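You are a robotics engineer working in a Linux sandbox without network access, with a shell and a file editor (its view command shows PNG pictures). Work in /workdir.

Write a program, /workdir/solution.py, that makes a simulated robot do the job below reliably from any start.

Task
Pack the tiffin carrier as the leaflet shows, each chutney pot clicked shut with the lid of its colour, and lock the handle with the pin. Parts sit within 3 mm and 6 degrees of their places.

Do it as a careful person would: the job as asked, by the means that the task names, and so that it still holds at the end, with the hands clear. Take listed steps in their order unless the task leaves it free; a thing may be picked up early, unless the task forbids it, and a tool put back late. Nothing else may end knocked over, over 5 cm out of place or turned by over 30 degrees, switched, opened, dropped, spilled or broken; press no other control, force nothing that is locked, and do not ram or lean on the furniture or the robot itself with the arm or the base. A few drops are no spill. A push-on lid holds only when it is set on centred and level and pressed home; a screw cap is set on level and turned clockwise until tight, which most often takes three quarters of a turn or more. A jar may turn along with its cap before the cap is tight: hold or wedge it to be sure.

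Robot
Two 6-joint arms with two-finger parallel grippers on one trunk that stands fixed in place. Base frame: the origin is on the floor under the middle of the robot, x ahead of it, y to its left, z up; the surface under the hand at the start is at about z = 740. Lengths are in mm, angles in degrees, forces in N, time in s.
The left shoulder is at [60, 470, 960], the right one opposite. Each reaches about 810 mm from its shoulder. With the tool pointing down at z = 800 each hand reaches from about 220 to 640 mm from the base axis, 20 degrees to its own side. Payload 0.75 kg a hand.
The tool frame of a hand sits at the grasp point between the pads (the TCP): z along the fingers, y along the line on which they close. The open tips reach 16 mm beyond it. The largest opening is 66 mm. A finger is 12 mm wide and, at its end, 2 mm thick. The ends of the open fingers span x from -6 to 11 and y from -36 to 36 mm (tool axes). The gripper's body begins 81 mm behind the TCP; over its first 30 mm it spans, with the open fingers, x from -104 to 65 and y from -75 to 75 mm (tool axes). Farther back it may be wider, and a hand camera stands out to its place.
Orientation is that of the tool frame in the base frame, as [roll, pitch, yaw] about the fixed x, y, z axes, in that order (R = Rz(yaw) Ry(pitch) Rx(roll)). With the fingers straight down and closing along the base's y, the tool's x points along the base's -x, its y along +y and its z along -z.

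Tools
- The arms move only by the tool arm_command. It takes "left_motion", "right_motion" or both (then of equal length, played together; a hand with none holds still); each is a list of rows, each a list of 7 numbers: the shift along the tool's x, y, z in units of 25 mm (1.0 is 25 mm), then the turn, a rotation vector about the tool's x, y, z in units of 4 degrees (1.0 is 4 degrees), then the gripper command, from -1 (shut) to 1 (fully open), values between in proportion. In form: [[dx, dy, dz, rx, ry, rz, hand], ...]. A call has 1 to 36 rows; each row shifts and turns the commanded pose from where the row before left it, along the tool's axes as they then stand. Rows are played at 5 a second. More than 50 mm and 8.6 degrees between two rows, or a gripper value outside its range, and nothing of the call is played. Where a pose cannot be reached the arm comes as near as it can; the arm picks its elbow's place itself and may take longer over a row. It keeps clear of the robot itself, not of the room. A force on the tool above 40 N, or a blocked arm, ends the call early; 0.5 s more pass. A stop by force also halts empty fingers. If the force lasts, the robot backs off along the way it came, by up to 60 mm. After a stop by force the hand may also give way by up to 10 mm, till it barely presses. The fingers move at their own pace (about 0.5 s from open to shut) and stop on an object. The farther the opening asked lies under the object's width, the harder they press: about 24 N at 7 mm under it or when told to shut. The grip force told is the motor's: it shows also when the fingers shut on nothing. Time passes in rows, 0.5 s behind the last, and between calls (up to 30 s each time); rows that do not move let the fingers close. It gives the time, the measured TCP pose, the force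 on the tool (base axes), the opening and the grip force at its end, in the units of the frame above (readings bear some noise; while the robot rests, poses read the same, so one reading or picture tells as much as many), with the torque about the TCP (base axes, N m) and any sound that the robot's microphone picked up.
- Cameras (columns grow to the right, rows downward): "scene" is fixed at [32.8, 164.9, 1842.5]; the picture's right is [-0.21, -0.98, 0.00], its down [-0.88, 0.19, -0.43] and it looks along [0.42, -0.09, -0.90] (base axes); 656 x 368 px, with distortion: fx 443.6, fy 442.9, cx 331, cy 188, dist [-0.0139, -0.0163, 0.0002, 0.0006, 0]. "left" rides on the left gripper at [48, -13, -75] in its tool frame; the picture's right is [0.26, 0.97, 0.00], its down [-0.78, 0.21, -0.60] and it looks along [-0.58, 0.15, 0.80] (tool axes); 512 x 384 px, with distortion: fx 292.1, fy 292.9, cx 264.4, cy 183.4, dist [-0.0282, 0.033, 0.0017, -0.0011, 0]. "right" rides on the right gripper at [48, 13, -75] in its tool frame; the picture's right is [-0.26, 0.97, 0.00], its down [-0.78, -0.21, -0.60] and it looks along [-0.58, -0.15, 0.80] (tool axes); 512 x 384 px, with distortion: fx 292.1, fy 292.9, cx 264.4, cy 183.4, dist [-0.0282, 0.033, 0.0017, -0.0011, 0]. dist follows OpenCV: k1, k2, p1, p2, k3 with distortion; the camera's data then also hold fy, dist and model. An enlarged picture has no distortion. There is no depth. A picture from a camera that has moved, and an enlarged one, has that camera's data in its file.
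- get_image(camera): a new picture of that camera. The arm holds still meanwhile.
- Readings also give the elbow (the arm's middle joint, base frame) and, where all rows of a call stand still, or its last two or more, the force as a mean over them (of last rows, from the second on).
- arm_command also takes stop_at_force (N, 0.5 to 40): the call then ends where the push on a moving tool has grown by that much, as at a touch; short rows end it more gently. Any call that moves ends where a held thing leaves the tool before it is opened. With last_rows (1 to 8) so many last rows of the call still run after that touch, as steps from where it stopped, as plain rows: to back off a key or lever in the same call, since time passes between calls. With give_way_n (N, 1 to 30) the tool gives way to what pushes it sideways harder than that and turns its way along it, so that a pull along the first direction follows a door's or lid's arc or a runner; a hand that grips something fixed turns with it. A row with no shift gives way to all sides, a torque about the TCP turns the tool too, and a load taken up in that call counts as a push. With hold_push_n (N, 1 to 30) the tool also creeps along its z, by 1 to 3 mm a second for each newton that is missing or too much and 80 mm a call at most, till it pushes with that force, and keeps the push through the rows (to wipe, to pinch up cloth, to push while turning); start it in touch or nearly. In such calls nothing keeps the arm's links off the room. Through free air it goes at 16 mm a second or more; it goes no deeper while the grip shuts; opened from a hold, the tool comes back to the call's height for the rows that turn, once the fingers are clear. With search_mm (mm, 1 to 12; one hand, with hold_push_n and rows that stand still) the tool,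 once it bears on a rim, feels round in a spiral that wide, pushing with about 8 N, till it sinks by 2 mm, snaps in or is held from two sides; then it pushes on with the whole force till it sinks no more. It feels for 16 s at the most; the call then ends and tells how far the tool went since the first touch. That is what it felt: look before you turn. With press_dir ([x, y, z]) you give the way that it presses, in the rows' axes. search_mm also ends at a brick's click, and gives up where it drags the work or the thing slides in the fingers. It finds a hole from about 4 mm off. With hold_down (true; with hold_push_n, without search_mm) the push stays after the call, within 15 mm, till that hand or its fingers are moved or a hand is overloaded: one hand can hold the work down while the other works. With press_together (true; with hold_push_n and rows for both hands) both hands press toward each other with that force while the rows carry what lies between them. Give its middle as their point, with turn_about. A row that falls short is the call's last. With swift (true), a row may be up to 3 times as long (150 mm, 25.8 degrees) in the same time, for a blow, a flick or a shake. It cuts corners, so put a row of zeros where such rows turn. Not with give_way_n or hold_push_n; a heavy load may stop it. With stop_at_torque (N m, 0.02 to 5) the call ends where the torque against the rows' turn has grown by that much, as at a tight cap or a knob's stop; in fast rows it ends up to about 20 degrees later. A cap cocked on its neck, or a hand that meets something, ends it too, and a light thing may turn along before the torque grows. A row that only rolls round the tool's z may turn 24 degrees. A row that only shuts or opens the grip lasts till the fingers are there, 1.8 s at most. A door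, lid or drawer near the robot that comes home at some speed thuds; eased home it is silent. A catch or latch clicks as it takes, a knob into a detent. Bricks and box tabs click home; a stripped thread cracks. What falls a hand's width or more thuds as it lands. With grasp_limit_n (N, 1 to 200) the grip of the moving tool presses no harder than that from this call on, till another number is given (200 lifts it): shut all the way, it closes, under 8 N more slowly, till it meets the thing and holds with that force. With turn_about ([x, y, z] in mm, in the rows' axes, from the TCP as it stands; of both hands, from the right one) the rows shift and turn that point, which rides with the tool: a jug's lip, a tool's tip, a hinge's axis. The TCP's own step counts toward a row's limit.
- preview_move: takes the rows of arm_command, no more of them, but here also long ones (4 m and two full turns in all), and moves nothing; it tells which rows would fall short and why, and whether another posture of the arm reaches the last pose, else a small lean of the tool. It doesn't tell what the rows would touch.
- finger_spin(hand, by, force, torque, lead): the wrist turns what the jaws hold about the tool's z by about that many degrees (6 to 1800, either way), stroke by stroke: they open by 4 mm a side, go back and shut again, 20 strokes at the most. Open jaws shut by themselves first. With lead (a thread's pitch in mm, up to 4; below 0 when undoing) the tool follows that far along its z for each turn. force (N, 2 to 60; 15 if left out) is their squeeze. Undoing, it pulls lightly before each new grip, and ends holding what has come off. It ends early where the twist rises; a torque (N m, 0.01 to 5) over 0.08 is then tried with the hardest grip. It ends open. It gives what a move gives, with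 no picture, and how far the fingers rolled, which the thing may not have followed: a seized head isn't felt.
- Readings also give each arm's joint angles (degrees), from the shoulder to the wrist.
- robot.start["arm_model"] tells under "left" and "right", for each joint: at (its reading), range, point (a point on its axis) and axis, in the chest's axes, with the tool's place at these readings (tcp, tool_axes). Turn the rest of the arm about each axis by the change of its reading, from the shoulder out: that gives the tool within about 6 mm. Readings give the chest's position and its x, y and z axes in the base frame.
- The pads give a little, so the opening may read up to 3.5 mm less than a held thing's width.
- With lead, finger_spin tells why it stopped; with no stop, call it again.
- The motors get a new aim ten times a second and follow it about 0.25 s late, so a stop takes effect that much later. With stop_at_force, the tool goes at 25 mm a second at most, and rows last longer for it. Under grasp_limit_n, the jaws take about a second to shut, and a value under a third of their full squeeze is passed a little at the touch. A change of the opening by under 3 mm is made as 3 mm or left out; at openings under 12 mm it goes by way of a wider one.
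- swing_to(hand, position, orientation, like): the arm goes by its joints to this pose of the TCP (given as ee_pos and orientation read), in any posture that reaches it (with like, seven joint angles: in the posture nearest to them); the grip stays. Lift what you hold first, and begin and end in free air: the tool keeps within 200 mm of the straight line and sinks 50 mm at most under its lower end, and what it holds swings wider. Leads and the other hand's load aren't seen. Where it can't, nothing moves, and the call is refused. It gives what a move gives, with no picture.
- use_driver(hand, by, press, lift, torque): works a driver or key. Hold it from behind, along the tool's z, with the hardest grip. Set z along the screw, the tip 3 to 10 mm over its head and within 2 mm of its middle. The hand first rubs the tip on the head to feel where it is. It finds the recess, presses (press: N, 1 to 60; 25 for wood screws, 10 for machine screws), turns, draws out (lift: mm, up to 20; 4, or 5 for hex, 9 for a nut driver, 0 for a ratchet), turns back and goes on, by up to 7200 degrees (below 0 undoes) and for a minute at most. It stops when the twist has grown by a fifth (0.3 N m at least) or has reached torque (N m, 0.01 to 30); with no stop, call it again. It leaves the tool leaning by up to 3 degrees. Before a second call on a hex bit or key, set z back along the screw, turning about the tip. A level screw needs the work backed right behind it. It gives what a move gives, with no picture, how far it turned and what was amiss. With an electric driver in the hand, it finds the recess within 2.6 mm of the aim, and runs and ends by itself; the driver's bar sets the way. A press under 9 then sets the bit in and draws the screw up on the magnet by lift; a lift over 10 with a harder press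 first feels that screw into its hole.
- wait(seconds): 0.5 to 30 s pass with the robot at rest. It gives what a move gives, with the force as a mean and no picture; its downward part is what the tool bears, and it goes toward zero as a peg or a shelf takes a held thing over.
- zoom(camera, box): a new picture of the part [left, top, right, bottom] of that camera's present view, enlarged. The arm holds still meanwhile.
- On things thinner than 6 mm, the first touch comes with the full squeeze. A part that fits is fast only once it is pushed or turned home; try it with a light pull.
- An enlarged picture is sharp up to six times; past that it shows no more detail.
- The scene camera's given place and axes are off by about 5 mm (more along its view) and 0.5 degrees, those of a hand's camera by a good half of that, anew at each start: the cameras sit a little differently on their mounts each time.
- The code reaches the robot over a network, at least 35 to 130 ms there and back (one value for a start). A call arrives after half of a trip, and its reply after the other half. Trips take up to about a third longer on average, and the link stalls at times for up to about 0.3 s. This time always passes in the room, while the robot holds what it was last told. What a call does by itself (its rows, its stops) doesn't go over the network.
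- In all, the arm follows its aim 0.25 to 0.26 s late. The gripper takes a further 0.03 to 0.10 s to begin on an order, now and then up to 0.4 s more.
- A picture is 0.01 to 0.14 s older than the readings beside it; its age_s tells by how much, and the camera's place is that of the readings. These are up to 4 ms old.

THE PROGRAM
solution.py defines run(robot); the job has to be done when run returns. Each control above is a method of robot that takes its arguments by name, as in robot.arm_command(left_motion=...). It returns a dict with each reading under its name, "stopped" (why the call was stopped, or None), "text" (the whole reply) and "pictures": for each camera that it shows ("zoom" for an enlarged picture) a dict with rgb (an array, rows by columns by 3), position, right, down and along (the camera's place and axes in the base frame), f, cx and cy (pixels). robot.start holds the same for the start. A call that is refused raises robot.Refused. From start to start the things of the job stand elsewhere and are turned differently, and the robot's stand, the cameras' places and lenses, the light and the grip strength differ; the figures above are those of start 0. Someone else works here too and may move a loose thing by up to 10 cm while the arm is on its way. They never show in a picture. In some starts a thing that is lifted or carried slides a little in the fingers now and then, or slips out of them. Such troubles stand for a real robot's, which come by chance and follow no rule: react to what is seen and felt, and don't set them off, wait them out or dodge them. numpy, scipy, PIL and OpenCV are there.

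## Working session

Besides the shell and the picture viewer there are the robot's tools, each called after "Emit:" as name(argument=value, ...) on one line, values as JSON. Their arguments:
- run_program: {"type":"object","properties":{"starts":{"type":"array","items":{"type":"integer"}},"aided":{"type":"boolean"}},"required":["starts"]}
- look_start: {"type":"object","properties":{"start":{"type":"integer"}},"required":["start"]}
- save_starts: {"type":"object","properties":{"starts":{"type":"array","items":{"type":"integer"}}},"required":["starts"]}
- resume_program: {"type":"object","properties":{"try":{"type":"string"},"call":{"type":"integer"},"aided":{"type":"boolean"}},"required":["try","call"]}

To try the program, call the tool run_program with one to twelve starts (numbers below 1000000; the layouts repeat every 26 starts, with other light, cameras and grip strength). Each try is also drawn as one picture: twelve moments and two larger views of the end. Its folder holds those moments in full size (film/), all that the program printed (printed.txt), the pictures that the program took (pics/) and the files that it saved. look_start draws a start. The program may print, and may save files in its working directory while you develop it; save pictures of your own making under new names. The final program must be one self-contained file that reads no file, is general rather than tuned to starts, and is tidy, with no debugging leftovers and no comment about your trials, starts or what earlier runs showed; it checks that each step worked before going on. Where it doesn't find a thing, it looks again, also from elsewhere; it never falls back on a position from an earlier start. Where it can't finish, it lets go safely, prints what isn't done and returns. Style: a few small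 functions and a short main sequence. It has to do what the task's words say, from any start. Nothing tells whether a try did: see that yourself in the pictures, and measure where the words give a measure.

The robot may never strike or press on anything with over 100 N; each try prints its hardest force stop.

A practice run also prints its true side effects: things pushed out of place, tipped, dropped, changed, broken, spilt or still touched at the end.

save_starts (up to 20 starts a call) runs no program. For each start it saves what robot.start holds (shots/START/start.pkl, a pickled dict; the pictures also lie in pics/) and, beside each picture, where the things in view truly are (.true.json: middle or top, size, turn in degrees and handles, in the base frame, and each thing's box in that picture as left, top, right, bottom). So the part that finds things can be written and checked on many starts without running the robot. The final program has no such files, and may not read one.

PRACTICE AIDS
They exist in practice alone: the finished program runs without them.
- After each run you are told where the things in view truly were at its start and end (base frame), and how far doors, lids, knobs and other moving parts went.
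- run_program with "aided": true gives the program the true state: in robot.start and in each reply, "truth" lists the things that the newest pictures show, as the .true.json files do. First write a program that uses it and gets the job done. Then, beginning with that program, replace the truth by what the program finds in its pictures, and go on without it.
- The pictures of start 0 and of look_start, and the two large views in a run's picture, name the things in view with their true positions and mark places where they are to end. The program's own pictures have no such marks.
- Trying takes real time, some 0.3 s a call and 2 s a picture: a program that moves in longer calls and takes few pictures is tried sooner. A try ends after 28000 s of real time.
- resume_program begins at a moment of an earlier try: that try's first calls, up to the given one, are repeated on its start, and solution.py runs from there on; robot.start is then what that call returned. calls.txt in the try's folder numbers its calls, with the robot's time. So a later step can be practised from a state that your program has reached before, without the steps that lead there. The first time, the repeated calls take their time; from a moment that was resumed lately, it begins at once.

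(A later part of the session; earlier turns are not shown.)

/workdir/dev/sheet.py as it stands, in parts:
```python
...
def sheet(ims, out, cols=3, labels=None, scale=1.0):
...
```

```bash
cd /workdir && cat src/g_plan.py src/h_hand.py
```

```text
# ---------------------------------------------------------------- planning grips and ways

class Solid:
    """A convex body, held as planes that bound it."""

    def __init__(self, corners):
        self.corners, self.middle, self.half = corners, (corners.min(0) + corners.max(0)) / 2, np.ptp(corners, axis=0) / 2
        self.normals = np.vstack([np.unique(ConvexHull(corners).equations[:, :3].round(3), axis=0), ball(1, 70)])
        self.offsets = (corners @ self.normals.T).max(0)

    def gap(self, points, radii, enough):
        """The least gap to these spheres (their middles as three rows), or enough if it is more."""
        off = abs(points - self.middle[:, None]) - self.half[:, None]
        near = np.maximum(np.maximum(off[0], off[1]), off[2]) < enough + radii
        return ((self.normals @ points[:, near] - self.offsets[:, None]).max(0) - radii[near]).min(initial=enough)


FINGER = Solid(np.vstack([box(xs, ys, [z]) for z, xs, ys in [
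    (16, (-4, 8), (0, 2)), (-29.5, (-22, 23), (2.5, 21)), (-47, (-27.5, 27.5), (3.5, 26)), (-74, (-19, 19), (4, 26))]]))
BODY = [Solid(corners) for corners in (
    box([-20, 20], [-75, 75], [-98, -74]), box([-31, 31], [-50, 50], [-99, -95]), box([-38, 16], [-17, 17], [-131, -98]),
    np.vstack([box([x], [-21, 21], [z]) for x, z in [(-104, -96), (-114, -118), (-73, -136), (-38, -134), (-38, -115)]]),
    np.vstack([disc(27, -131, 12), can(42, -240, -185, 12)]))]
CAMERA = {side: Solid(np.vstack([ball(13, 30) + [53, -13 * side, -82], [[20, -5 * side, -98]]])) for side in (1, -1)}
DOWN = turn(Y * 180)


def room(arm, T, opening, obstacles, enough=12.0, load=None):
    """The least gap between the hand at T, with its load, and the obstacles or the table.

    The fingers may come closer than the rest, so their gaps count for more.
    """
    points, radii = T[:3, :3].T @ (obstacles[:, :3] - T[:3, 3]).T, obstacles[:, 3]
    folded = np.array([points[0], abs(points[1]) - opening / 2, points[2]])
    tips = carry(T, box([-4, 8], [-opening / 2 - 2, opening / 2 + 2], [16]))[:, 2].min() - TABLE
    gap = min(enough, 3 * tips, 2 + 1.5 * FINGER.gap(folded, radii, (enough - 2) / 1.5))
    for solid in BODY + [CAMERA[arm.side]] + ([load] if load else []):
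        if gap > -3:
            gap = solid.gap(points, radii, min(gap, (solid.corners @ T[2, :3]).min() + T[2, 3] - TABLE))
    return gap


def around(obstacles, point, radius):
    """Those obstacles that a hand working at this point may meet."""
    offsets = obstacles[:, :3] - point
    return obstacles[np.hypot(offsets[:, 0], offsets[:, 1]) < np.minimum(radius, 90 + 3 * (offsets[:, 2] + 10))]


class Grip:
    """A way to hold a part: the tool's pose in the part's frame, the width between the pads, the squeeze,
    the height from which the part is let go, and a cost for being awkward."""

    def __init__(self, contact, pad, lean, width, force, tilt=0.0, drop=0.0, cost=0.0):
        self.pose = contact @ turn(X * tilt) @ turn(Y * -lean) @ DOWN @ shift([-2, 0, -pad])
        self.width, self.force, self.drop = width, force, drop
        self.cost = cost + 0.1 * ((lean + 5) / 25) ** 2 + 0.05 * (tilt / 25) ** 2 + 0.03 * drop


@functools.cache
def grips_of(shape, loose=False):
    """The ways to hold a part; loose ones are for moving it from one place on the table to another."""
    leans = range(-30, 46, 5)
    if shape in TINS:
        return [Grip(turn(Z * side) @ shift([0, RIM - 1, RIM_HEIGHT - 19]) @ turn(Z * flip), 16, lean, 2, 200,
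                     cost=abs(lean) / 100 + abs(side) / 300)
                for side in (-16, 0, 16) for flip in (0, 180) for lean in range(-30, 31, 5)]
    if shape is ROLL and loose:
        return [Grip(shift(X * along), 12, lean, 25, 4, tilt, 1, abs(along) / 150)
                for along in (-20, -10, 0, 10, 20) for lean in leans[::2] for tilt in range(-24, 25, 8)]
    if shape is LADDOO and loose:
        return [Grip(np.eye(4), 12, lean, 33, 4, tilt, 1) for lean in leans for tilt in (-20, 0, 20)]
    if shape is ROLL:
        return [Grip(shift(X * along), 13.5, lean, 25, 4, tilt, 5 + abs(tilt) / 4 + more, abs(along) / 150)
                for along in range(-20, 21, 8) for lean in range(-24, 41, 8) for tilt in range(-42, 43, 6) for more in (0, 3, 6, 9)]
    if shape is LADDOO:
        return [Grip(np.eye(4), 14.5, lean, 33, 4, tilt, drop) for lean in leans for tilt in (-8, 0, 8) for drop in (1, 4, 7)]
    if shape in POTS.values():
        return [Grip(shift(Z * z), 16, lean, 32, 10, drop=1, cost=abs(z - 16) / 60) for lean in leans for z in (16, 20)]
    if shape in CAPS.values():
        return [Grip(shift(Z * (3 + abs(lean) / 15)), 16, lean, 35, 10) for lean in leans]
    if shape is LID:
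        return [Grip(shift(Z * (11.5 + abs(lean) / 15)), 16, lean, 30, 200) for lean in leans]
    if shape is HANDLE:
        return [Grip(shift(Z * 44), 10, lean, 18, 200) for lean in leans]
    return [Grip(shift(X * -91), 10, lean, 18, 200, cost=abs(lean - 35) / 30) for lean in leans]


def alike(shape, pose):
    """The poses in which the part looks the same as in this one."""
    return [pose @ turn(Z * yaw) for yaw in range(0, 360, shape.period or 10)]


def inside(world, pose):
    return np.linalg.norm((pose - world.carrier.pose)[:2, 3]) < 70


def ways_out(world, shape, pose, grip, picking):
    """Lists of tool poses that lead from holding a part at this pose out into free air."""
    T = shift(Z * (0 if picking else grip.drop)) @ pose @ grip.pose
    if not inside(world, pose):
        return [[shift(Z * z) @ T for z in (0, 15, 40)]]
    top = world.carrier.pose[2, 3] + POST_TOP + 12 + shape.rest * (shape.size < 45) - pose[2, 3]
    if shape.size > 45:
        return [[shift(Z * z) @ T for z in (0, 15, top / 2, top)]]
    across = world.carrier.pose[:3, 1] * -np.sign(world.carrier.pose[0, 1])
    return [[shift(Z * z) @ T for z in (0, 15, 45)] + [shift(Z * (45 + k * max(top - 45, 30)) + across * k * out) @ T for k in (0.3, 0.6, 1)]
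            for out in (0, 60)]


def approach(pose, grip):
    """The tool's poses from the grip back to where the open hand begins to approach it."""
    return [pose @ grip.pose @ shift(-Z * z) for z in (0, 20, 40, 60)]


def rate(world, arm, thing, grip, pose, obstacles, picking, worst=2.5):
    """The least risk of using this grip at one of the poses that are like this one, that pose, and the way out."""
    best = worst, None, None
    for P in alike(thing.shape, pose):
        q = arm.joints(P @ grip.pose, 4.0)
        if q is None:
            continue
        base = 0.03 * (q[5] / 150) ** 2 + 0.03 * (q[3] / 60) ** 2 + 0.15 * np.exp((30 - q[2]) / 10)
        gap, checks = grip.width + (9 if picking and not inside(world, P) else 4), []
        if picking:
            own = np.vstack([obstacles, carry_beads(P, thing.shape.body - [0, 0, 0, 4])])
            checks = list(zip(approach(P, grip), [gap, gap, gap, WIDEST], [own] * 4))[:1 if inside(world, P) else 4]
        for way in ways_out(world, thing.shape, P, grip, picking):
            risk = base
            for W, opening, near in checks + [(W, gap, obstacles) for W in way]:
                there = arm.joints(W, 2.0)
                blocked = there is None or abs(there - q).max() > 60
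                risk = np.inf if blocked else max(risk, base + np.exp(-room(arm, W, opening, near) / 3))
                if risk >= best[0]:
                    break
            else:
                best = risk, P, way
    return best


class Plan:
    """The least risky of these grips for taking a thing at one pose and setting it down at another."""

    def __init__(self, world, arm, thing, source, target, grips=None, worst=4.0):
        near_source, near_target = (around(world.obstacles(but=thing), P[:3, 3], 250) for P in (source, target))
        self.arm, self.risk, self.grip = arm, worst, None
        for grip in sorted(grips or grips_of(thing.shape), key=lambda grip: grip.cost):
            if grip.cost > self.risk - 0.05 or all(arm.joints(P @ grip.pose, 4.0) is None for P in alike(thing.shape, source)):
                continue
            risk, end, _ = rate(world, arm, thing, grip, target, near_target, False, min(2.5, self.risk - grip.cost))
            if end is not None:
                more, start, _ = rate(world, arm, thing, grip, source, near_source, True, min(2.5, self.risk - grip.cost - risk))
                if start is not None:
                    self.risk, self.grip, self.source, self.target = grip.cost + risk + more, grip, start, target


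def good_grips(world, arm, thing, target):
    """Grips of all slants that serve well for setting a thing down at this pose, and the risk of the best."""
    near, least, rated = around(world.obstacles(but=thing), target[:3, 3], 250), 2.5, {}
    for grip in sorted(grips_of(thing.shape), key=lambda grip: grip.cost):
        slant = tuple(np.round(4 * grip.pose[:2, 2]))
        worst = min(least + 0.6, rated.get(slant, [3.0])[0]) - grip.cost
        risk, end, _ = rate(world, arm, thing, grip, target, near, False, worst) if worst > 0.03 else (0, None, None)
        if end is not None:
            rated[slant], least = (risk + grip.cost, grip), min(least, risk + grip.cost)
    return [grip for risk, grip in rated.values() if risk < least + 0.6], least


def free_spots(world, thing, arm, count):
    """Poses for a thing on bare table, clear of other things, that lie well for this arm and the left one."""
    others = world.obstacles(but=thing)
    tree = cKDTree(others[:, :2])
    gaps = tree.query(world.ground[:, :2])[0]
    far = np.max([np.linalg.norm((world.ground - one.shoulder)[:, :2], axis=1) for one in (arm, world.left)], axis=0)
    merit, spots = np.minimum(gaps, 55) - 0.25 * np.maximum(far, 480) - 1e3 * (gaps < 28), []
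    for _ in range(count):
        point = world.ground[merit.argmax()]
        merit[np.linalg.norm(world.ground - point, axis=1) < 25] = -np.inf
        for yaw in range(0, max(thing.shape.period, 1), 15):
            pose = upright(point + Z * thing.shape.rest, yaw)
            body = carry_beads(pose, thing.shape.body)
            if (tree.query(body[:, :2])[0] - body[:, 3]).min() > 10:
                spots.append(pose)
    return spots


def plan_for(world, thing, target):
    """The next move that brings a thing toward its target: straight there, or to a spot where it can be taken better."""
    left, loose = world.left, grips_of(thing.shape, loose=True)
    grips, least = good_grips(world, left, thing, target)
    best = Plan(world, left, thing, thing.pose, target)
    if best.grip and (best.risk < least + 0.5 or thing.shape.size > 45):
        return best
    bound = best.risk - 0.4
    for arm in world.arms if grips else ():
        if not Plan(world, arm, thing, thing.pose, thing.pose, loose).grip:
            continue
        spots = free_spots(world, thing, arm, 8)
        onward = [Plan(world, left, thing, pose, target, grips).risk for pose in spots]
        if min(onward, default=0) > bound and arm is not left:
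            onward = [2.0 + Plan(world, left, thing, pose, pose, loose[::3]).risk / 4 for pose in spots]
        for risk, pose in sorted(zip(onward, spots), key=lambda pair: pair[0])[:12]:
            plan = Plan(world, arm, thing, thing.pose, pose, loose, min(4.0, 2 * (bound - risk)))
            if plan.grip:
                best, bound = plan, risk + plan.risk / 2 - 0.05
    if best.grip is None:
        raise Trouble(f"no grip reaches the {thing.name}")
    return best


def raised(arm, q, z):
    """The joint readings with the tool lifted to this height, and drawn in as far as that needs."""
    T = arm.tool(q)
    inward = unit((arm.shoulder - T[:3, 3]) * [1, 1, 0])
    lifted = (arm.joints(shift(Z * max(z - T[2, 3], 0) + inward * d) @ T) for d in range(0, 240, 20))
    return next((p for p in lifted if p is not None and abs(p - q).max() < 90), q)


def levelled(arm, q):
    """Joint readings near q at which the load is upright."""
    T = arm.tool(q)
    lean = np.degrees(np.cross((T @ arm.hold)[:3, 2], Z))
    p = arm.joints(shift(T[:3, 3]) @ turn(lean) @ shift(-T[:3, 3]) @ T)
    return q if p is None or abs(p - q).max() > 30 else p


def route(world, arm, goal):
    """Takes the hand to these joint readings by the lowest way that has room."""
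    obstacles, best = world.obstacles(but=arm.load), (-np.inf, None)
    load = Solid(carry(arm.hold, arm.load.shape.hull)) if arm.load else None
    gap = lambda T: room(arm, T, arm.opening, around(obstacles, T[:3, 3] - Z * 70, 300), 30.0, load)
    ends = [(T[:3, 3], gap(T)) for T in (arm.tool(arm.wish), arm.tool(goal))]
    for z in (0, 840, 890, 940, 990, 1040, 1090):
        stops = [arm.wish, raised(arm, arm.wish, z), raised(arm, goal, z), goal]
        path = [q for a, b in zip(stops, stops[1:]) for q in np.linspace(a, b, int(abs(a - b).max() / 2.5) + 2)[1:]]
        if arm.load and arm.load.shape in POTS.values():
            path = [levelled(arm, q) for q in path[:-1]] + [goal]
        poses = [arm.tool(q) for q in path]
        spare = min(gap(T) - min(28, *(g + 0.15 * np.linalg.norm(T[:3, 3] - p) for p, g in ends)) for T in poses)
        best = max(best, (spare, path), key=lambda pair: pair[0])
        if spare > -3:
            break
    arm.travel(*best[1])

# ---------------------------------------------------------------- looking, taking and setting down

def tour(world, arm):
    """Pictures of the table from all round, taken by this arm."""
    views = []
    for q in SURVEY:
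        arm.travel(arm.mirrored(q))
        views.append(arm.look())
    arm.travel(arm.mirrored(PARK))
    return views


def survey(world):
    """Calibrates the arms, finds the kit and maps the rest."""
    for arm in world.arms[::-1]:
        arm.resync()
    world.right.travel(world.right.mirrored(PARK))
    views = tour(world, world.left) + tour(world, world.right)
    pairs = match_features(views)
    calibrate(world.arms, views, lambda _: epipolar_misses(views, pairs), [24, 16, 12, 8, 6, 4, 3, 2, 1.5, 1, .7, .5, .5])
    identify(world, views)
    refine(world, views, pairs)
    map_clutter(world, views)


def look(arm):
    """A view in which what the hand holds is marked as hiding the rest, and one in which it is not."""
    view = arm.look()
    past = copy.copy(view)
    if arm.load:
        past.clear = view.clear.copy()
        past.cover(carry(arm.tool() @ arm.hold, arm.load.shape.hull), 2.0)
    return past, view


def seen_near(view, shape, pose, others):
    """The pose of a part that was last at this pose, if the view shows it there or not far off."""
    sigma = np.minimum(shape.freedom, [6, 6, 1.5, 0, 2, 5])
    T, share = fit([view], shape, pose, sigma, reach=6.0)
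    if convincing(shape, share):
        return T
    for T, share in find([view], shape, pose[:2, 3] - 120, pose[:2, 3] + 120, 5, pose[2, 3]):
        if convincing(shape, share - 0.1) and all(np.linalg.norm((T - other)[:2, 3]) > 22 for other in others):
            return min(alike(shape, T), key=lambda P: np.linalg.norm(twist(inv(pose) @ P)))


def far_apart(A, B, mm, degrees):
    return np.linalg.norm((A - B)[:3, 3]) > mm or np.linalg.norm(twist(inv(A) @ B)) > degrees


def sight(world, view, thing):
    """Corrects where a thing lies by this view; raises Trouble if it is not about where it was."""
    others = [other.pose for other in world.things if other is not thing and other.pose is not None]
    before, thing.pose = thing.pose, seen_near(view, thing.shape, thing.pose, others)
    if thing.pose is None or far_apart(before, thing.pose, 8, 10):
        raise Trouble(f"the {thing.name} is not where it was")


def stack_shape(world):
    """The carrier as it now looks from above: the uprights, and the base or what tops the stack."""
    tops = [thing for thing in world.things if thing.packed and thing.shape in (*TINS, LID)]
    if not tops:
        return CARRIER
    top = max(tops, key=lambda thing: thing.pose[2, 3])
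    pieces = [(carry(inv(world.carrier.pose) @ top.pose, points), cue) for points, cue in top.shape.pieces]
    return Shape("stack", pieces + POSTS.pieces, period=180, freedom=TURNING)


def sight_carrier(world, view):
    """Corrects where the carrier stands by this view; raises Trouble if it is not about where it was."""
    before = world.carrier.pose
    now = seen_near(view, stack_shape(world), before, [])
    if now is None:
        raise Trouble("the carrier is not in sight")
    world.move_carrier(now)
    if far_apart(before, now, 6, 5):
        raise Trouble("the carrier is not where it was")


def sight_load(arm, view):
    """Corrects how the load sits in the fingers by this view; raises Trouble if it is gone."""
    tool, thing = arm.tool(), arm.load
    T, share = fit([view], thing.shape, tool @ arm.hold, [2, 1, 2, 3, 6, 2], tool @ shift([2, 0, 14]), reach=6.0)
    if not convincing(thing.shape, share):
        raise Trouble(f"the {thing.name} is not in the hand")
    thing.pose, arm.hold = T, inv(tool) @ T


def take(world, plan, thing):
    """Takes the thing as planned, looking at it twice on the way, and lifts it."""
    arm, grip = plan.arm, plan.grip
    thing.pose, arm.jaws = plan.source, WIDEST
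    route(world, arm, arm.joints(approach(thing.pose, grip)[3]))
    arm.resync()
    sight(world, arm.look(), thing)
    arm.jaws = grip.width + 9
    arm.settle(approach(thing.pose, grip)[2], 2.0)
    arm.settle(approach(thing.pose, grip)[1], 1.0)
    sight(world, arm.look(), thing)
    arm.line(thing.pose @ grip.pose, 5.0)
    if np.linalg.norm(arm.miss()) > 4:
        raise Trouble(f"something is in the way at the {thing.name}")
    arm.set_jaws(0, grip.force)
    arm.load, arm.grip, arm.hold = thing, grip, inv(arm.tool()) @ thing.pose
    arm.line(shift(Z * 40) @ arm.tool(arm.wish), 8.0, dither=0)
    sight_load(arm, arm.look())


def put(world, arm, target):
    """Sets the load down at target(), which may change as the carrier is seen better, and draws back."""
    thing, grip = arm.load, copy.copy(arm.grip)
    grip.pose = inv(arm.hold)
    _, pose, way = rate(world, arm, thing, grip, target(), around(world.obstacles(but=thing), target()[:3, 3], 250), False, 4.0)
    if pose is None:
        raise Trouble(f"the {thing.name} cannot be set down as it is held")
    variant, offsets = inv(target()) @ pose, [shift((W - way[0])[:3, 3]) for W in way]
    tool = lambda offset: offset @ shift(Z * grip.drop) @ target() @ variant @ inv(arm.hold)

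    def correct():
        past, view = look(arm)
        sight_load(arm, view)
        if inside(world, pose):
            sight_carrier(world, past)

    route(world, arm, arm.joints(way[-1]))
    arm.resync()
    correct()
    tips = world.carrier.pose[2, 3] + POST_TOP - pose[2, 3]
    ready = shift(Z * (15 if not inside(world, pose) else tips - 32 if thing.shape in TINS else tips + 5 if thing.shape is HANDLE else 15))
    for offset in [offset for offset in offsets if offset[2, 3] > ready[2, 3] + 10][::-1][:1] + [offset for offset in offsets if offset[2, 3] == 45]:
        arm.settle(tool(offset), 2.0)
    arm.settle(tool(ready), 1.0)
    correct()
    arm.settle(tool(ready), 0.6)
    arm.line(tool(shift(Z * (0 if grip.drop else -1.5))), 6.0)
    blocked = arm.miss()[2] < -4
    arm.set_jaws(max(grip.width + 4, 12))
    thing.pose, arm.load = shift(-Z * grip.drop) @ arm.tool() @ arm.hold, None
    here = arm.tool(arm.wish)
    arm.line(offsets[1] @ here, 5.0, dither=0)
    for offset in offsets[2:]:
        arm.line(offset @ here, 12.0, dither=0)
```

```bash
cd /workdir && cat dev/harness.py dev/e1.py dev/h.py dev/v.py dev/t13.py dev/mk.sh; ls runs/013_start1 runs/013_start1/* | head -60; cat runs/013_start1/printed.txt; cat runs/013_start1/notes.txt
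```

```text
# ================================================================ DEV
import pickle, time, os
np.set_printoptions(suppress=True, precision=1, linewidth=200)
LOG=dict(fits=[],moves=[],notes=[])
class Count:
    def __init__(s,r): s.r=r; s.n=0; s.start=r.start; s.Refused=r.Refused; s.last=r.start
    def __getattr__(s,k):
        f=getattr(s.r,k)
        def g(**kw):
            s.n+=1; out=f(**kw); s.last=out; return out
        return g
def note(*a):
    t=' '.join(f'{x:.2f}' if isinstance(x,float) else str(x) for x in a); LOG['notes'].append(f'[{ROBOT.n+BASE_CALL}] '+t)
def state(w):
    k=lambda t: None if t is None else w.things.index(t)
    return dict(cal=[a.calibration for a in w.arms],things=[(t.pose,t.packed) for t in w.things],clutter=w.clutter,ground=w.ground,
      arms=[dict(wish=a.wish,command=a.command,bias=a.bias,jaws=a.jaws,hold=a.hold,grip=getattr(getattr(a,'grip',None),'__dict__',None),load=k(a.load)) for a in w.arms])
def restore(w,s):
    for a,c,d in zip(w.arms,s['cal'],s['arms']):
        a.calibration=c; a.__dict__.update(d); a.load=None if d['load'] is None else w.things[d['load']]
        if d['grip']: a.grip=Grip.__new__(Grip); a.grip.__dict__.update(d['grip'])
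    for t,(p,k) in zip(w.things,s['things']): t.pose,t.packed=p,k
    w.clutter,w.ground=s['clutter'],s['ground']
def checkpoint(w,tag):
    s=state(w); s['tag']=tag; s['call']=ROBOT.n+BASE_CALL; s['key']=key(ROBOT.last)
    pickle.dump(s,open(f'ck_{ROBOT.n+BASE_CALL:04d}.pkl','wb')); note('checkpoint',tag,'t',ROBOT.last.get('time_s'))
def key(r): return np.r_[r['left_ee_pos'],r['right_ee_pos'],r['time_s']] if 'left_ee_pos' in r else np.zeros(7)
def resumed(w):
    global BASE_CALL
    if ROBOT.start['time_s']<1: return None
    import glob
    best=min(((np.abs(s['key']-key(ROBOT.start)).sum(),f) for f in sorted(glob.glob('/workdir/runs/*/ck_*.pkl'))[-400:] for s in [pickle.load(open(f,'rb'))]),key=lambda p:p[0])
    s=pickle.load(open(best[1],'rb')); restore(w,s); BASE_CALL=s['call']; print('resumed',s['tag'],round(best[0],1)); return s['tag']
BASE_CALL=0; WATCH=[False]
_fit=fit
def fit(views,shape,T,sigma=None,about=None,reach=8.0):
    out=_fit(views,shape,T,sigma,about,reach)
    if WATCH[0] and len(views)<=3 and sigma is not None:
        LOG['fits'].append(dict(n=ROBOT.n+BASE_CALL,views=[{k:v for k,v in w.__dict__.items() if k not in('arm','smooth','clear')}|dict(clear=w.clear>0.5,side=w.arm.side,tool=w.arm.tool(w.q)) for w in views],name=shape.name,pieces=shape.pieces,slack=shape.slack,T0=T,T=out[0],share=out[1],sigma=sigma,about=about))
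        A=T if about is None else about; d=inv(A)@out[0]@inv(T)@A
        note(f'  fit#{len(LOG["fits"])-1}',shape.name,'hand' if about is not None else '',out[1],(out[0]-T)[:3,3] if about is None else d[:3,3],twist(d))
    return out
_follow=Arm.follow
def follow(self,path,dither=0.0,**o):
    try: _follow(self,path,dither,**o)
    finally: LOG['moves'].append(dict(n=ROBOT.n+BASE_CALL,side=self.side,wish=self.wish,q=self.q,cmd=self.command,bias=self.bias,rows=len(path),dither=float(np.max(dither)),miss=self.miss(),load=self.load.name if self.load else None,force=self.reply[self.name+'_contact_force']))
Arm.follow=follow
_jaws=Arm.set_jaws
def set_jaws(self,opening,force=200.0):
    m=self.miss(); _jaws(self,opening,force); note('  jaws',float(opening),'->',float(self.opening),'F',float(self.reply[self.name+'_finger_force']),'miss',m,self.miss())
Arm.set_jaws=set_jaws
def truth_of(name):
    return [t for t in (ROBOT.last.get('truth') or []) if name.replace('-',' ').split()[0] in t['name']]
def dump():
    pickle.dump(LOG,open('log.pkl','wb')); open('notes.txt','w').write('\n'.join(LOG['notes'])+'\n')
def run(robot):
    global ROBOT
    ROBOT=Count(robot); w=World(ROBOT); t=time.time()
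    try: experiment(w,resumed(w))
    except Exception as e:
        import traceback; print('EXC',traceback.format_exc()[-500:])
    finally: dump(); print(f'calls {ROBOT.n} real {time.time()-t:.0f} cpu {time.process_time():.0f}')
def experiment(w,tag):
    if not tag: survey(w); checkpoint(w,'survey')
    WATCH[0]=True
    jobs=[(w.things[1],shift([0,0,4.3]))]+[(th,shift([0,y,4.3+3+12.6])) for th,y in zip(w.of(ROLL),(31,-31,0))]
    for th,place in jobs:
        for k in range(5):
            if th.packed: break
            try:
                target=w.carrier.pose@place
                if not (w.left.load or w.right.load):
                    p=plan_for(w,th,target); note('PLAN',th.name,p.arm.name,p.risk,p.grip.pose[2,:2]*57,p.grip.drop,p.target[:3,3])
                    for a in w.arms:
                        if a is not p.arm and abs(a.wish-a.mirrored(PARK)).max()>1: route(w,a,a.mirrored(PARK))
                    take(w,p,th); final=p.target is target
                put(w,p.arm,(lambda: w.carrier.pose@place) if final else (lambda: p.target))
                p.arm.jaws=WIDEST; p.arm.set_jaws(WIDEST)
                v=p.arm.look(); sight(w,v,th); th.packed=final
                note('DONE',th.name,(inv(w.carrier.pose@place)@th.pose)[:3,3],'keys',[k for k in ROBOT.last if 'left' in k][:2])
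                p.arm.resync(); checkpoint(w,th.name)
            except Trouble as e:
                note('TROUBLE',e)
                if 'not where' not in str(e) or th.pose is None: return
# development helpers
import sys,pickle,time,glob,os; sys.path.insert(0,'/workdir/dev')
for _f in sorted(glob.glob('/workdir/src/[a-y]_*.py')): exec(compile(open(_f).read(),_f,'exec'))
from sheet import sheet
np.set_printoptions(suppress=True,precision=2,linewidth=220)
def load(path):
    D=pickle.load(open(path,'rb'))
    class R: start=D['start']
    arms={h:Arm(R,h) for h in('left','right')}; views=[]; truth={}
    for e in D['views']:
        A=arms[e['arm']]; A.q=e['q']; A.opening=e['opening']; views.append(View(A,e['pic']))
        for t in e['truth'] or []: truth[(t['name'],tuple(t['centre']))]=t
    return arms,views,list(truth.values())
def ortho(v,T,w,h,s,grid=10,img=None):
    Xg,Yg=np.meshgrid(np.arange(-w*s,w*s)/s,-np.arange(-h*s,h*s)/s); uv=v.project(carry(T,np.dstack([Xg,Yg,0*Xg]))).astype(np.float32)
    im=cv2.remap(v.rgb if img is None else img,uv[...,0],uv[...,1],cv2.INTER_CUBIC)
    return gridded(im,w,h,s,grid) if grid else im
def gridded(im,w,h,s,grid):
    im=np.ascontiguousarray(im.astype(np.uint8)); ov=im.copy()
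    for k in range(-int(w//grid),int(w//grid)+1):
        x=int(round((k*grid+w)*s)); cv2.line(ov,(x,0),(x,im.shape[0]),(0,255,255) if k else (255,0,0)); cv2.putText(im,str(k*grid),(x+1,im.shape[0]-4),0,0.35,(255,255,0))
    for k in range(-int(h//grid),int(h//grid)+1):
        y=int(round((h-k*grid)*s)); cv2.line(ov,(0,y),(im.shape[1],y),(0,255,255) if k else (255,0,0)); cv2.putText(im,str(k*grid),(1,y-2),0,0.35,(255,255,0))
    return cv2.addWeighted(im,0.7,ov,0.3,0)
def loadc(st,run='012'):
    arms,V,truth=load(f'/workdir/runs/{run}_start{st}/survey.pkl'); c,P=pickle.load(open(f'/workdir/runs/{run}_start{st}/cal.pkl','rb'))
    for a,x in zip(arms.values(),c): a.calibration=x
    for v in V: v.place()
    return arms,V,truth,P

def draw(v,things,scale=1,crop=None):
    im=cv2.resize(v.rgb,None,fx=scale,fy=scale,interpolation=cv2.INTER_CUBIC) if scale!=1 else v.rgb.copy()
    for sh,T in things:
        m=edge_marks(v,sh,T,2.0); near=2*sh.slack+max(.25,.7*v.pixel(carry(T,sh.middle)))
        for a,r in zip(v.project(carry(T,m[:,:3])),m):
            cv2.circle(im,tuple(np.round(((a+.5)*scale-.5)*16).astype(int)),16,(0,255,255) if r[8] and abs(r[7])<near else (255,0,255),-1,cv2.LINE_AA,4)
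    return im

def loadw(st,run='012'):
    D=pickle.load(open(f'/workdir/runs/{run}_start{st}/survey.pkl','rb'))
    class R: start=D['start']
    w=World(R); restore(w,pickle.load(open(f'/workdir/runs/{run}_start{st}/world.pkl','rb'))); return w
def state(w): return dict(cal=[a.calibration for a in w.arms],things=[(t.pose,t.packed) for t in w.things],clutter=w.clutter,ground=w.ground)
def restore(w,s):
    for a,c in zip(w.arms,s['cal']): a.calibration=c
    for t,(p,k) in zip(w.things,s['things']): t.pose,t.packed=p,k
    w.clutter,w.ground=s['clutter'],s['ground']
def topmap(w,s=0.5):
    im=np.full((int(760*s),int(1440*s),3),255,np.uint8); px=lambda p:(int((800-p[1])*s),int((920-p[0])*s))
    for p in w.ground: cv2.circle(im,px(p),1,(240,220,190),-1)
    O=w.obstacles()
    for p in O[np.argsort(O[:,2])]:
        c=cv2.applyColorMap(np.uint8([[np.clip((p[2]+p[3]-740)*1.3,0,255)]]),cv2.COLORMAP_JET)[0,0][::-1].tolist()
        cv2.circle(im,px(p),max(1,int(p[3]*s)),c,-1)
    return im
# usage: v.py run_dir cols scale fit#...   draws logged fits
exec(open('/workdir/dev/h.py').read())
def mkview(d):
    v=View.__new__(View); v.__dict__.update(d); v.clear=d['clear'].astype(np.float32); v.smooth=cv2.GaussianBlur(v.rgb.astype(np.float32),(0,0),0.7); return v
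def mkshape(f): return Shape(f['name'],f['pieces'],slack=f['slack'])
def logs(run): return pickle.load(open(f'/workdir/runs/{run}/log.pkl','rb'))
if __name__=='__main__':
    L=logs(sys.argv[1]); ims=[]; sc=float(sys.argv[3])
    for k in sys.argv[4:]:
        f=L['fits'][int(k)]; ims.append(draw(mkview(f['views'][-1]),[(mkshape(f),f['T'])],sc))
    sheet(ims,'/workdir/tmp/a.png',int(sys.argv[2]),labels=sys.argv[4:])
exec(open('/workdir/dev/h.py').read())
def desc(p):
    G=p.grip.pose; return f'{p.arm.name[0]}{p.risk:.2f} l{np.degrees(np.arcsin(-G[2,0])):.0f} t{np.degrees(np.arcsin(G[2,1])):.0f} d{p.grip.drop:.0f}'
if __name__=='__main__':
  for st in map(int,sys.argv[1:]):
    w=loadw(st); C=w.carrier.pose; out=[]; t=time.time()
    def test(th,target):
        target=C@target; o=th.name[:3]+th.name[-3]+':'
        for k in range(4):
            try: p=plan_for(w,th,target)
            except Trouble as e: o+=' FAIL'; break
            o+=' '+desc(p); th.pose=p.target
            if p.target is target: break
            o+=f'>{p.target[0,3]:.0f},{p.target[1,3]:.0f}'
        th.pose=target; th.packed=True; out.append(o)
    test(w.things[1],shift([0,0,4.3]))
    for th,y in zip(w.of(ROLL),(31,-31,0)): test(th,shift([0,y,4.3+3+12.6]))
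    test(w.things[2],shift([0,0,44.7]))
    for th,x in zip(w.of(POTS['green'])+w.of(POTS['red']),(38,-38,0)): test(th,shift([x,0,47.7]))
    for th,x in zip(w.of(CAPS['green'])+w.of(CAPS['red']),(38,-38,0)): test(th,shift([x,0,47.7+24]))
    test(w.things[3],shift([0,0,85.1]))
    for th,(x,y) in zip(w.of(LADDOO),((25,25),(25,-25),(-25,25),(-25,-25))): test(th,shift([x,y,85.1+3+16.3]))
    test(w.of(LID)[0],shift([0,0,126]))
    test(w.of(HANDLE)[0],shift([0,0,146]))
    print('start',st,C[:2,3].round(),f'{time.time()-t:.0f}s',' | '.join(out))
#!/bin/bash
cd /workdir; cat src/[a-y]_*.py dev/harness.py "$@" > solution.py; python3 -m py_compile solution.py
runs/013_start1/calls.txt
runs/013_start1/ck_0069.pkl
runs/013_start1/ck_0101.pkl
runs/013_start1/ck_0135.pkl
runs/013_start1/ck_0175.pkl
runs/013_start1/ck_0202.pkl
runs/013_start1/film.png
runs/013_start1/log.pkl
runs/013_start1/notes.txt
runs/013_start1/printed.txt
runs/013_start1/solution.py

runs/013_start1:
calls.txt
ck_0069.pkl
ck_0101.pkl
ck_0135.pkl
ck_0175.pkl
ck_0202.pkl
film
film.png
log.pkl
notes.txt
pics
printed.txt
solution.py

runs/013_start1/film:
00_0s.png
01_27s.png
02_52s.png
03_72s.png
04_99s.png
05_156s.png
06_195s.png
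07_241s.png
08_303s.png
09_362s.png
10_452s.png
11_535s.png

runs/013_start1/pics:
000_left.json
000_left.png
000_right.json
000_right.png
000_scene.json
000_scene.png
006_zoom.json
006_zoom.png
009_zoom.json
009_zoom.png
011_zoom.json
011_zoom.png
014_zoom.json
014_zoom.png
016_zoom.json
016_zoom.png
019_zoom.json
019_zoom.png
calls 221 real 399 cpu 46
[69] checkpoint survey t 123.60
[69] PLAN ribbed tin left 0.05 [-0.  0.] 0.00 [513.3 187.7 744.6]
[72]   fit#0 ribbed tin  0.67 [-1.6  1.1  2.5] [ 0.  0. -1.]
[76]   fit#1 ribbed tin  1.00 [ 0.1  0.3 -0.4] [ 0.   0.  -0.6]
[78]   jaws 0.00 -> 2.40 F 32.90 miss [-0.1 -0.1  0.9] [ 0.1 -0.2  0.8]
[80]   fit#2 ribbed tin hand 0.94 [-0.2 -0.7  0.2] [-2.2 -0.9  0.2]
[83]   fit#3 ribbed tin hand 0.83 [-0.  -0.  -0.1] [-0.1 -0.   0.1]
[83]   fit#4 carrier  1.00 [ 0.  -0.6  0. ] [0.  0.  0.2]
[89]   fit#5 ribbed tin hand 0.89 [ 0.  0. -0.] [ 0.1 -0.   0. ]
[89]   fit#6 carrier  1.00 [-0.2  0.1 -0. ] [ 0.   0.  -0.2]
[95]   jaws 12.00 -> 12.60 F 0.00 miss [-0.9  1.5 -5.2] [-0.9  1.4 -5.2]
[99]   jaws 66.00 -> 65.70 F 0.10 miss [ 1.1 -0.2  5.9] [0.5 0.2 4.6]
[100]   fit#7 ribbed tin  0.70 [-1.   0.1  1.5] [ 0. -0. -0.]
[100] DONE ribbed tin [-1.4 -0.2  5.6] keys []
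[101] checkpoint ribbed tin t 227.80
[101] PLAN cheela roll right 0.10 [-0.   7.9] 1 [362.   16.  752.6]
[105]   fit#8 cheela roll  1.00 [ 0.7  0.7 -0.4] [ 0.  -0.3 -0.2]
[111]   fit#9 cheela roll  1.00 [ 0.2 -0.2 -0.1] [-0.  -0.   0.1]
[113]   jaws 0.00 -> 21.60 F 1.80 miss [ 0.7 -0.2 -0.9] [ 0.8 -0.   0.2]
[115]   fit#10 cheela roll hand 0.79 [-0.8  0.1  0.7] [ 0.   1.8 -1.8]
[118]   fit#11 cheela roll hand 0.77 [-0.1  0.1  0.2] [ 0.1 -0.4 -0.3]
[122]   fit#12 cheela roll hand 0.62 [ 0.  -0.5 -0.4] [-0.1 -2.3  0.5]
[130]   jaws 29.00 -> 29.10 F 0.00 miss [-0.3 -1.1 -4.5] [-0.4 -1.3 -3.7]
[133]   jaws 66.00 -> 66.00 F 0.10 miss [2.3 2.  9.5] [2.4 1.7 9.1]
[134]   fit#13 cheela roll  0.90 [-1.1  0.8 -1.2] [-0.  -0.  -1.1]
[134] DONE cheela roll [-174.1  114.8   -5.1] keys []
[135] checkpoint cheela roll t 313.40
[135] PLAN cheela roll left 1.17 [7.9 0. ] 14.00 [482.1 188.3 760.2]
[139]   fit#14 cheela roll  0.97 [-0.3 -0.8 -0.5] [-0.   0.  -0.2]
[147]   fit#15 cheela roll  0.97 [-0.1 -0.2  0. ] [-0.  -0.2  0.1]
[149]   jaws 0.00 -> 21.00 F 9.20 miss [-1.   0.7 -1.3] [-1.   1.4 -1.6]
[151]   fit#16 cheela roll hand 0.68 [-1.1 -0.5  0.2] [-0.1  3.1  1.4]
[154]   fit#17 cheela roll hand 0.70 [-0.1 -0.3 -0.2] [0.1 0.7 0.4]
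[154]   fit#18 stack  0.70 [ 0.3 -1.1 -0. ] [0.  0.  0.4]
[163]   fit#19 cheela roll hand 0.76 [-0.1  0.1 -0. ] [0.1 0.2 0.3]
[163]   fit#20 stack  0.88 [ 1.2 -0.5 -0.3] [ 0.   0.  -0.4]
[167]   jaws 29.00 -> 28.80 F 0.10 miss [-0.3  0.  -1.4] [-0.1  0.8 -1.5]
[173]   jaws 66.00 -> 66.00 F 0.10 miss [ 0.8 -0.1 10.7] [ 1.2 -0.4 10.2]
[174]   fit#21 cheela roll  1.00 [ 0.3  1.6 -0.2] [-0.  -0.4  1.4]
[174] DONE cheela roll [ 0.7 -0.3  1.4] keys []
[175] checkpoint cheela roll t 421.30
[175] PLAN cheela roll right 0.08 [9.9 0. ] 1 [290.  -26.  752.6]
[179]   fit#22 cheela roll  0.99 [ 0.4  0.  -0.5] [ 0.   1.3 -0.5]
[183]   fit#23 cheela roll  0.99 [ 0.   0.3 -0.1] [ 0.   1.3 -0.1]
[185]   jaws 0.00 -> 21.90 F 4.50 miss [1.3 0.4 0.3] [-0.4  0.3  0.6]
[187]   fit#24 cheela roll hand 0.75 [-0.6  1.   1. ] [ 0.2 -0.5  0.3]
[190]   fit#25 cheela roll hand 0.76 [-0.2 -0.   0.4] [ 0.  -0.4 -0.1]
[193]   fit#26 cheela roll hand 0.77 [-0.1 -0.   0.1] [ 0.   0.2 -0.1]
[197]   jaws 29.00 -> 29.10 F 0.00 miss [-0.7 -1.2 -2.9] [-0.7 -1.3 -3. ]
[200]   jaws 66.00 -> 66.00 F 0.20 miss [1.  2.8 9.4] [0.9 3.  9. ]
[201]   fit#27 cheela roll  0.98 [ 0.  -1.4 -0.6] [-0.   0.6 -1. ]
[201] DONE cheela roll [-219.4  247.3   -4.8] keys []
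[202] checkpoint cheela roll t 484.10
[202] PLAN cheela roll left 1.01 [-6.9 28.5] 21.50 [545.6 184.5 759.8]
[206]   fit#28 cheela roll  1.00 [ 0.1  0.4 -0.1] [-0.  -0.   0.4]
[219]   fit#29 cheela roll  1.00 [ 0.6 -0.4  0.1] [-0.   0.1 -0.1]
[221] TROUBLE the left arm stopped: stopped in row 7 (left hand): the force on the tool passed its limit at 40 N (the readings are from after the stop) (hand on the robot's body); the commanded pose is now the measured one
```

View /workdir/start0/pics/000_scene.png

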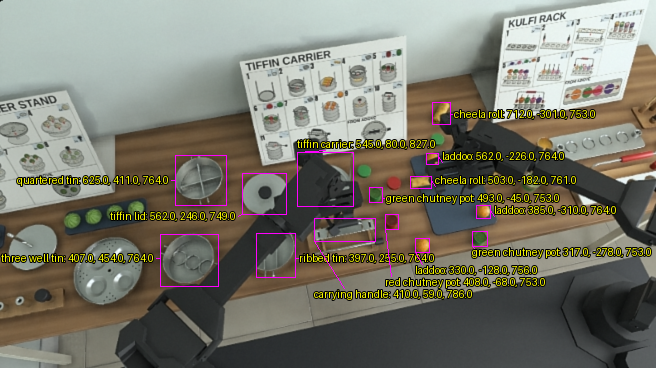

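```bash
cd /workdir && ls tmp pics runs/001_start0/pics runs/003_start0/pics | head -120; cat runs/013_start8/notes.txt; tail -20 runs/013_start8/calls.txt
```

```text
pics:

runs/001_start0/pics:
000_left.json
000_left.png
000_right.json
000_right.png
000_scene.json
000_scene.png
001_zoom.json
001_zoom.png
002_zoom.json
002_zoom.png
003_zoom.json
003_zoom.png
004_zoom.json
004_zoom.png
005_zoom.json
005_zoom.png
006_zoom.json
006_zoom.png
007_zoom.json
007_zoom.png

runs/003_start0/pics:
000_left.json
000_left.png
000_right.json
000_right.png
000_scene.json
000_scene.png
034_left.json
034_left.png
035_zoom.json
035_zoom.png
036_zoom.json
036_zoom.png
037_zoom.json
037_zoom.png

tmp:
a.png
b.png
c.png
m0.png
m1.png
mont.py
o1
o2
t.py
[69] checkpoint survey t 120.50
[69] PLAN ribbed tin left 0.05 [-0.  0.] 0.00 [480.3 244.1 744.5]
[72]   fit#0 ribbed tin  0.78 [-1.4 -0.2  3.1] [ 0.   0.  -1.4]
[75]   fit#1 ribbed tin  0.88 [ 0.1  0.7 -0. ] [0.  0.  0.7]
[77]   jaws 0.00 -> 2.70 F 32.90 miss [ 0.7 -0.8  0.1] [ 0.7 -0.7  0. ]
[79]   fit#2 ribbed tin hand 0.88 [ 0.1 -0.9  0.7] [-2.5 -0.5 -0. ]
[82]   fit#3 ribbed tin hand 1.00 [-0.  -0.2  0. ] [-0.5  0.3  0.1]
[82]   fit#4 carrier  1.00 [-0.5 -0.6  0. ] [0. 0. 0.]
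[85] TROUBLE the left arm stopped: stopped in row 4 (left hand): the held thing left the tool; the commanded pose is now the measured one
66 112.3 s zoom
67 114.9 s arm_command
68 114.9 s zoom
69 120.5 s arm_command
70 152.8 s arm_command
71 153.5 s swing_to
72 153.6 s zoom
73 157.2 s arm_command
74 160.9 s arm_command
75 161.0 s zoom
76 165.4 s arm_command
77 166.5 s arm_command
78 168.5 s arm_command
79 168.5 s zoom
80 172.4 s arm_command
81 173.2 s swing_to
82 173.2 s zoom
83 176.6 s arm_command
84 178.3 s arm_command
85 179.1 s swing_to
```

View /workdir/runs/013_start8/film.png

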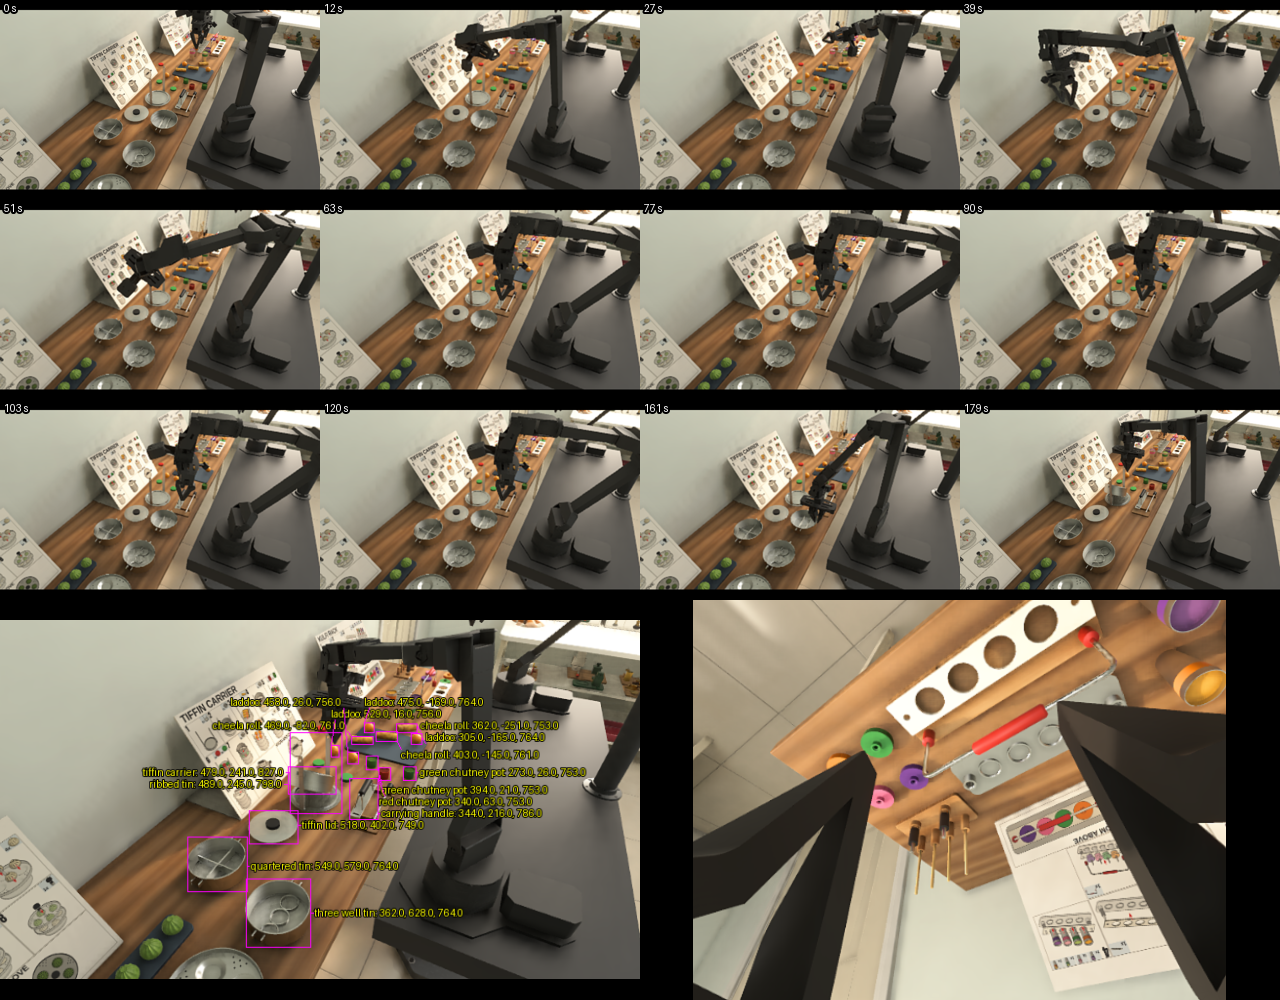

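```bash
cd /workdir && python3 -c "
import sys; sys.path.insert(0,'dev')
from sheet import sheet
from PIL import Image; import numpy as np, glob
fs=sorted(glob.glob('runs/001_start0/pics/00[1-7]_zoom.png'))
ims=[np.array(Image.open(f).convert('RGB')) for f in fs]
print([i.shape for i in ims])
sheet(ims[:6],'tmp/a.png',2)
"; cat dev/sheet.py
```

```text
[(373, 656, 3), (373, 656, 3), (373, 656, 3), (373, 656, 3), (373, 656, 3), (373, 656, 3), (373, 656, 3)]
import sys, pickle, numpy as np, cv2
def sheet(ims, out, cols=3, labels=None, scale=1.0):
    H=max(i.shape[0] for i in ims); W=max(i.shape[1] for i in ims)
    rows=(len(ims)+cols-1)//cols
    m=np.zeros((rows*H,cols*W,3),np.uint8)
    for k,i in enumerate(ims):
        i=i.copy()
        if i.ndim==2: i=np.dstack([i]*3)
        if labels: cv2.putText(i,str(labels[k]),(4,16),0,0.55,(255,0,255),2)
        m[k//cols*H:k//cols*H+i.shape[0],k%cols*W:k%cols*W+i.shape[1]]=i
    if scale!=1: m=cv2.resize(m,None,fx=scale,fy=scale,interpolation=cv2.INTER_AREA if scale<1 else cv2.INTER_CUBIC)
    cv2.imwrite(out,m[:,:,::-1])
if __name__=="__main__":
    L=pickle.load(open(sys.argv[1],'rb')); idx=[int(a) for a in sys.argv[4:]]
    sheet([L[i]['pic']['rgb'] for i in idx],sys.argv[2],int(sys.argv[3]),[f"{i} {L[i]['tag']}" for i in idx])
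```

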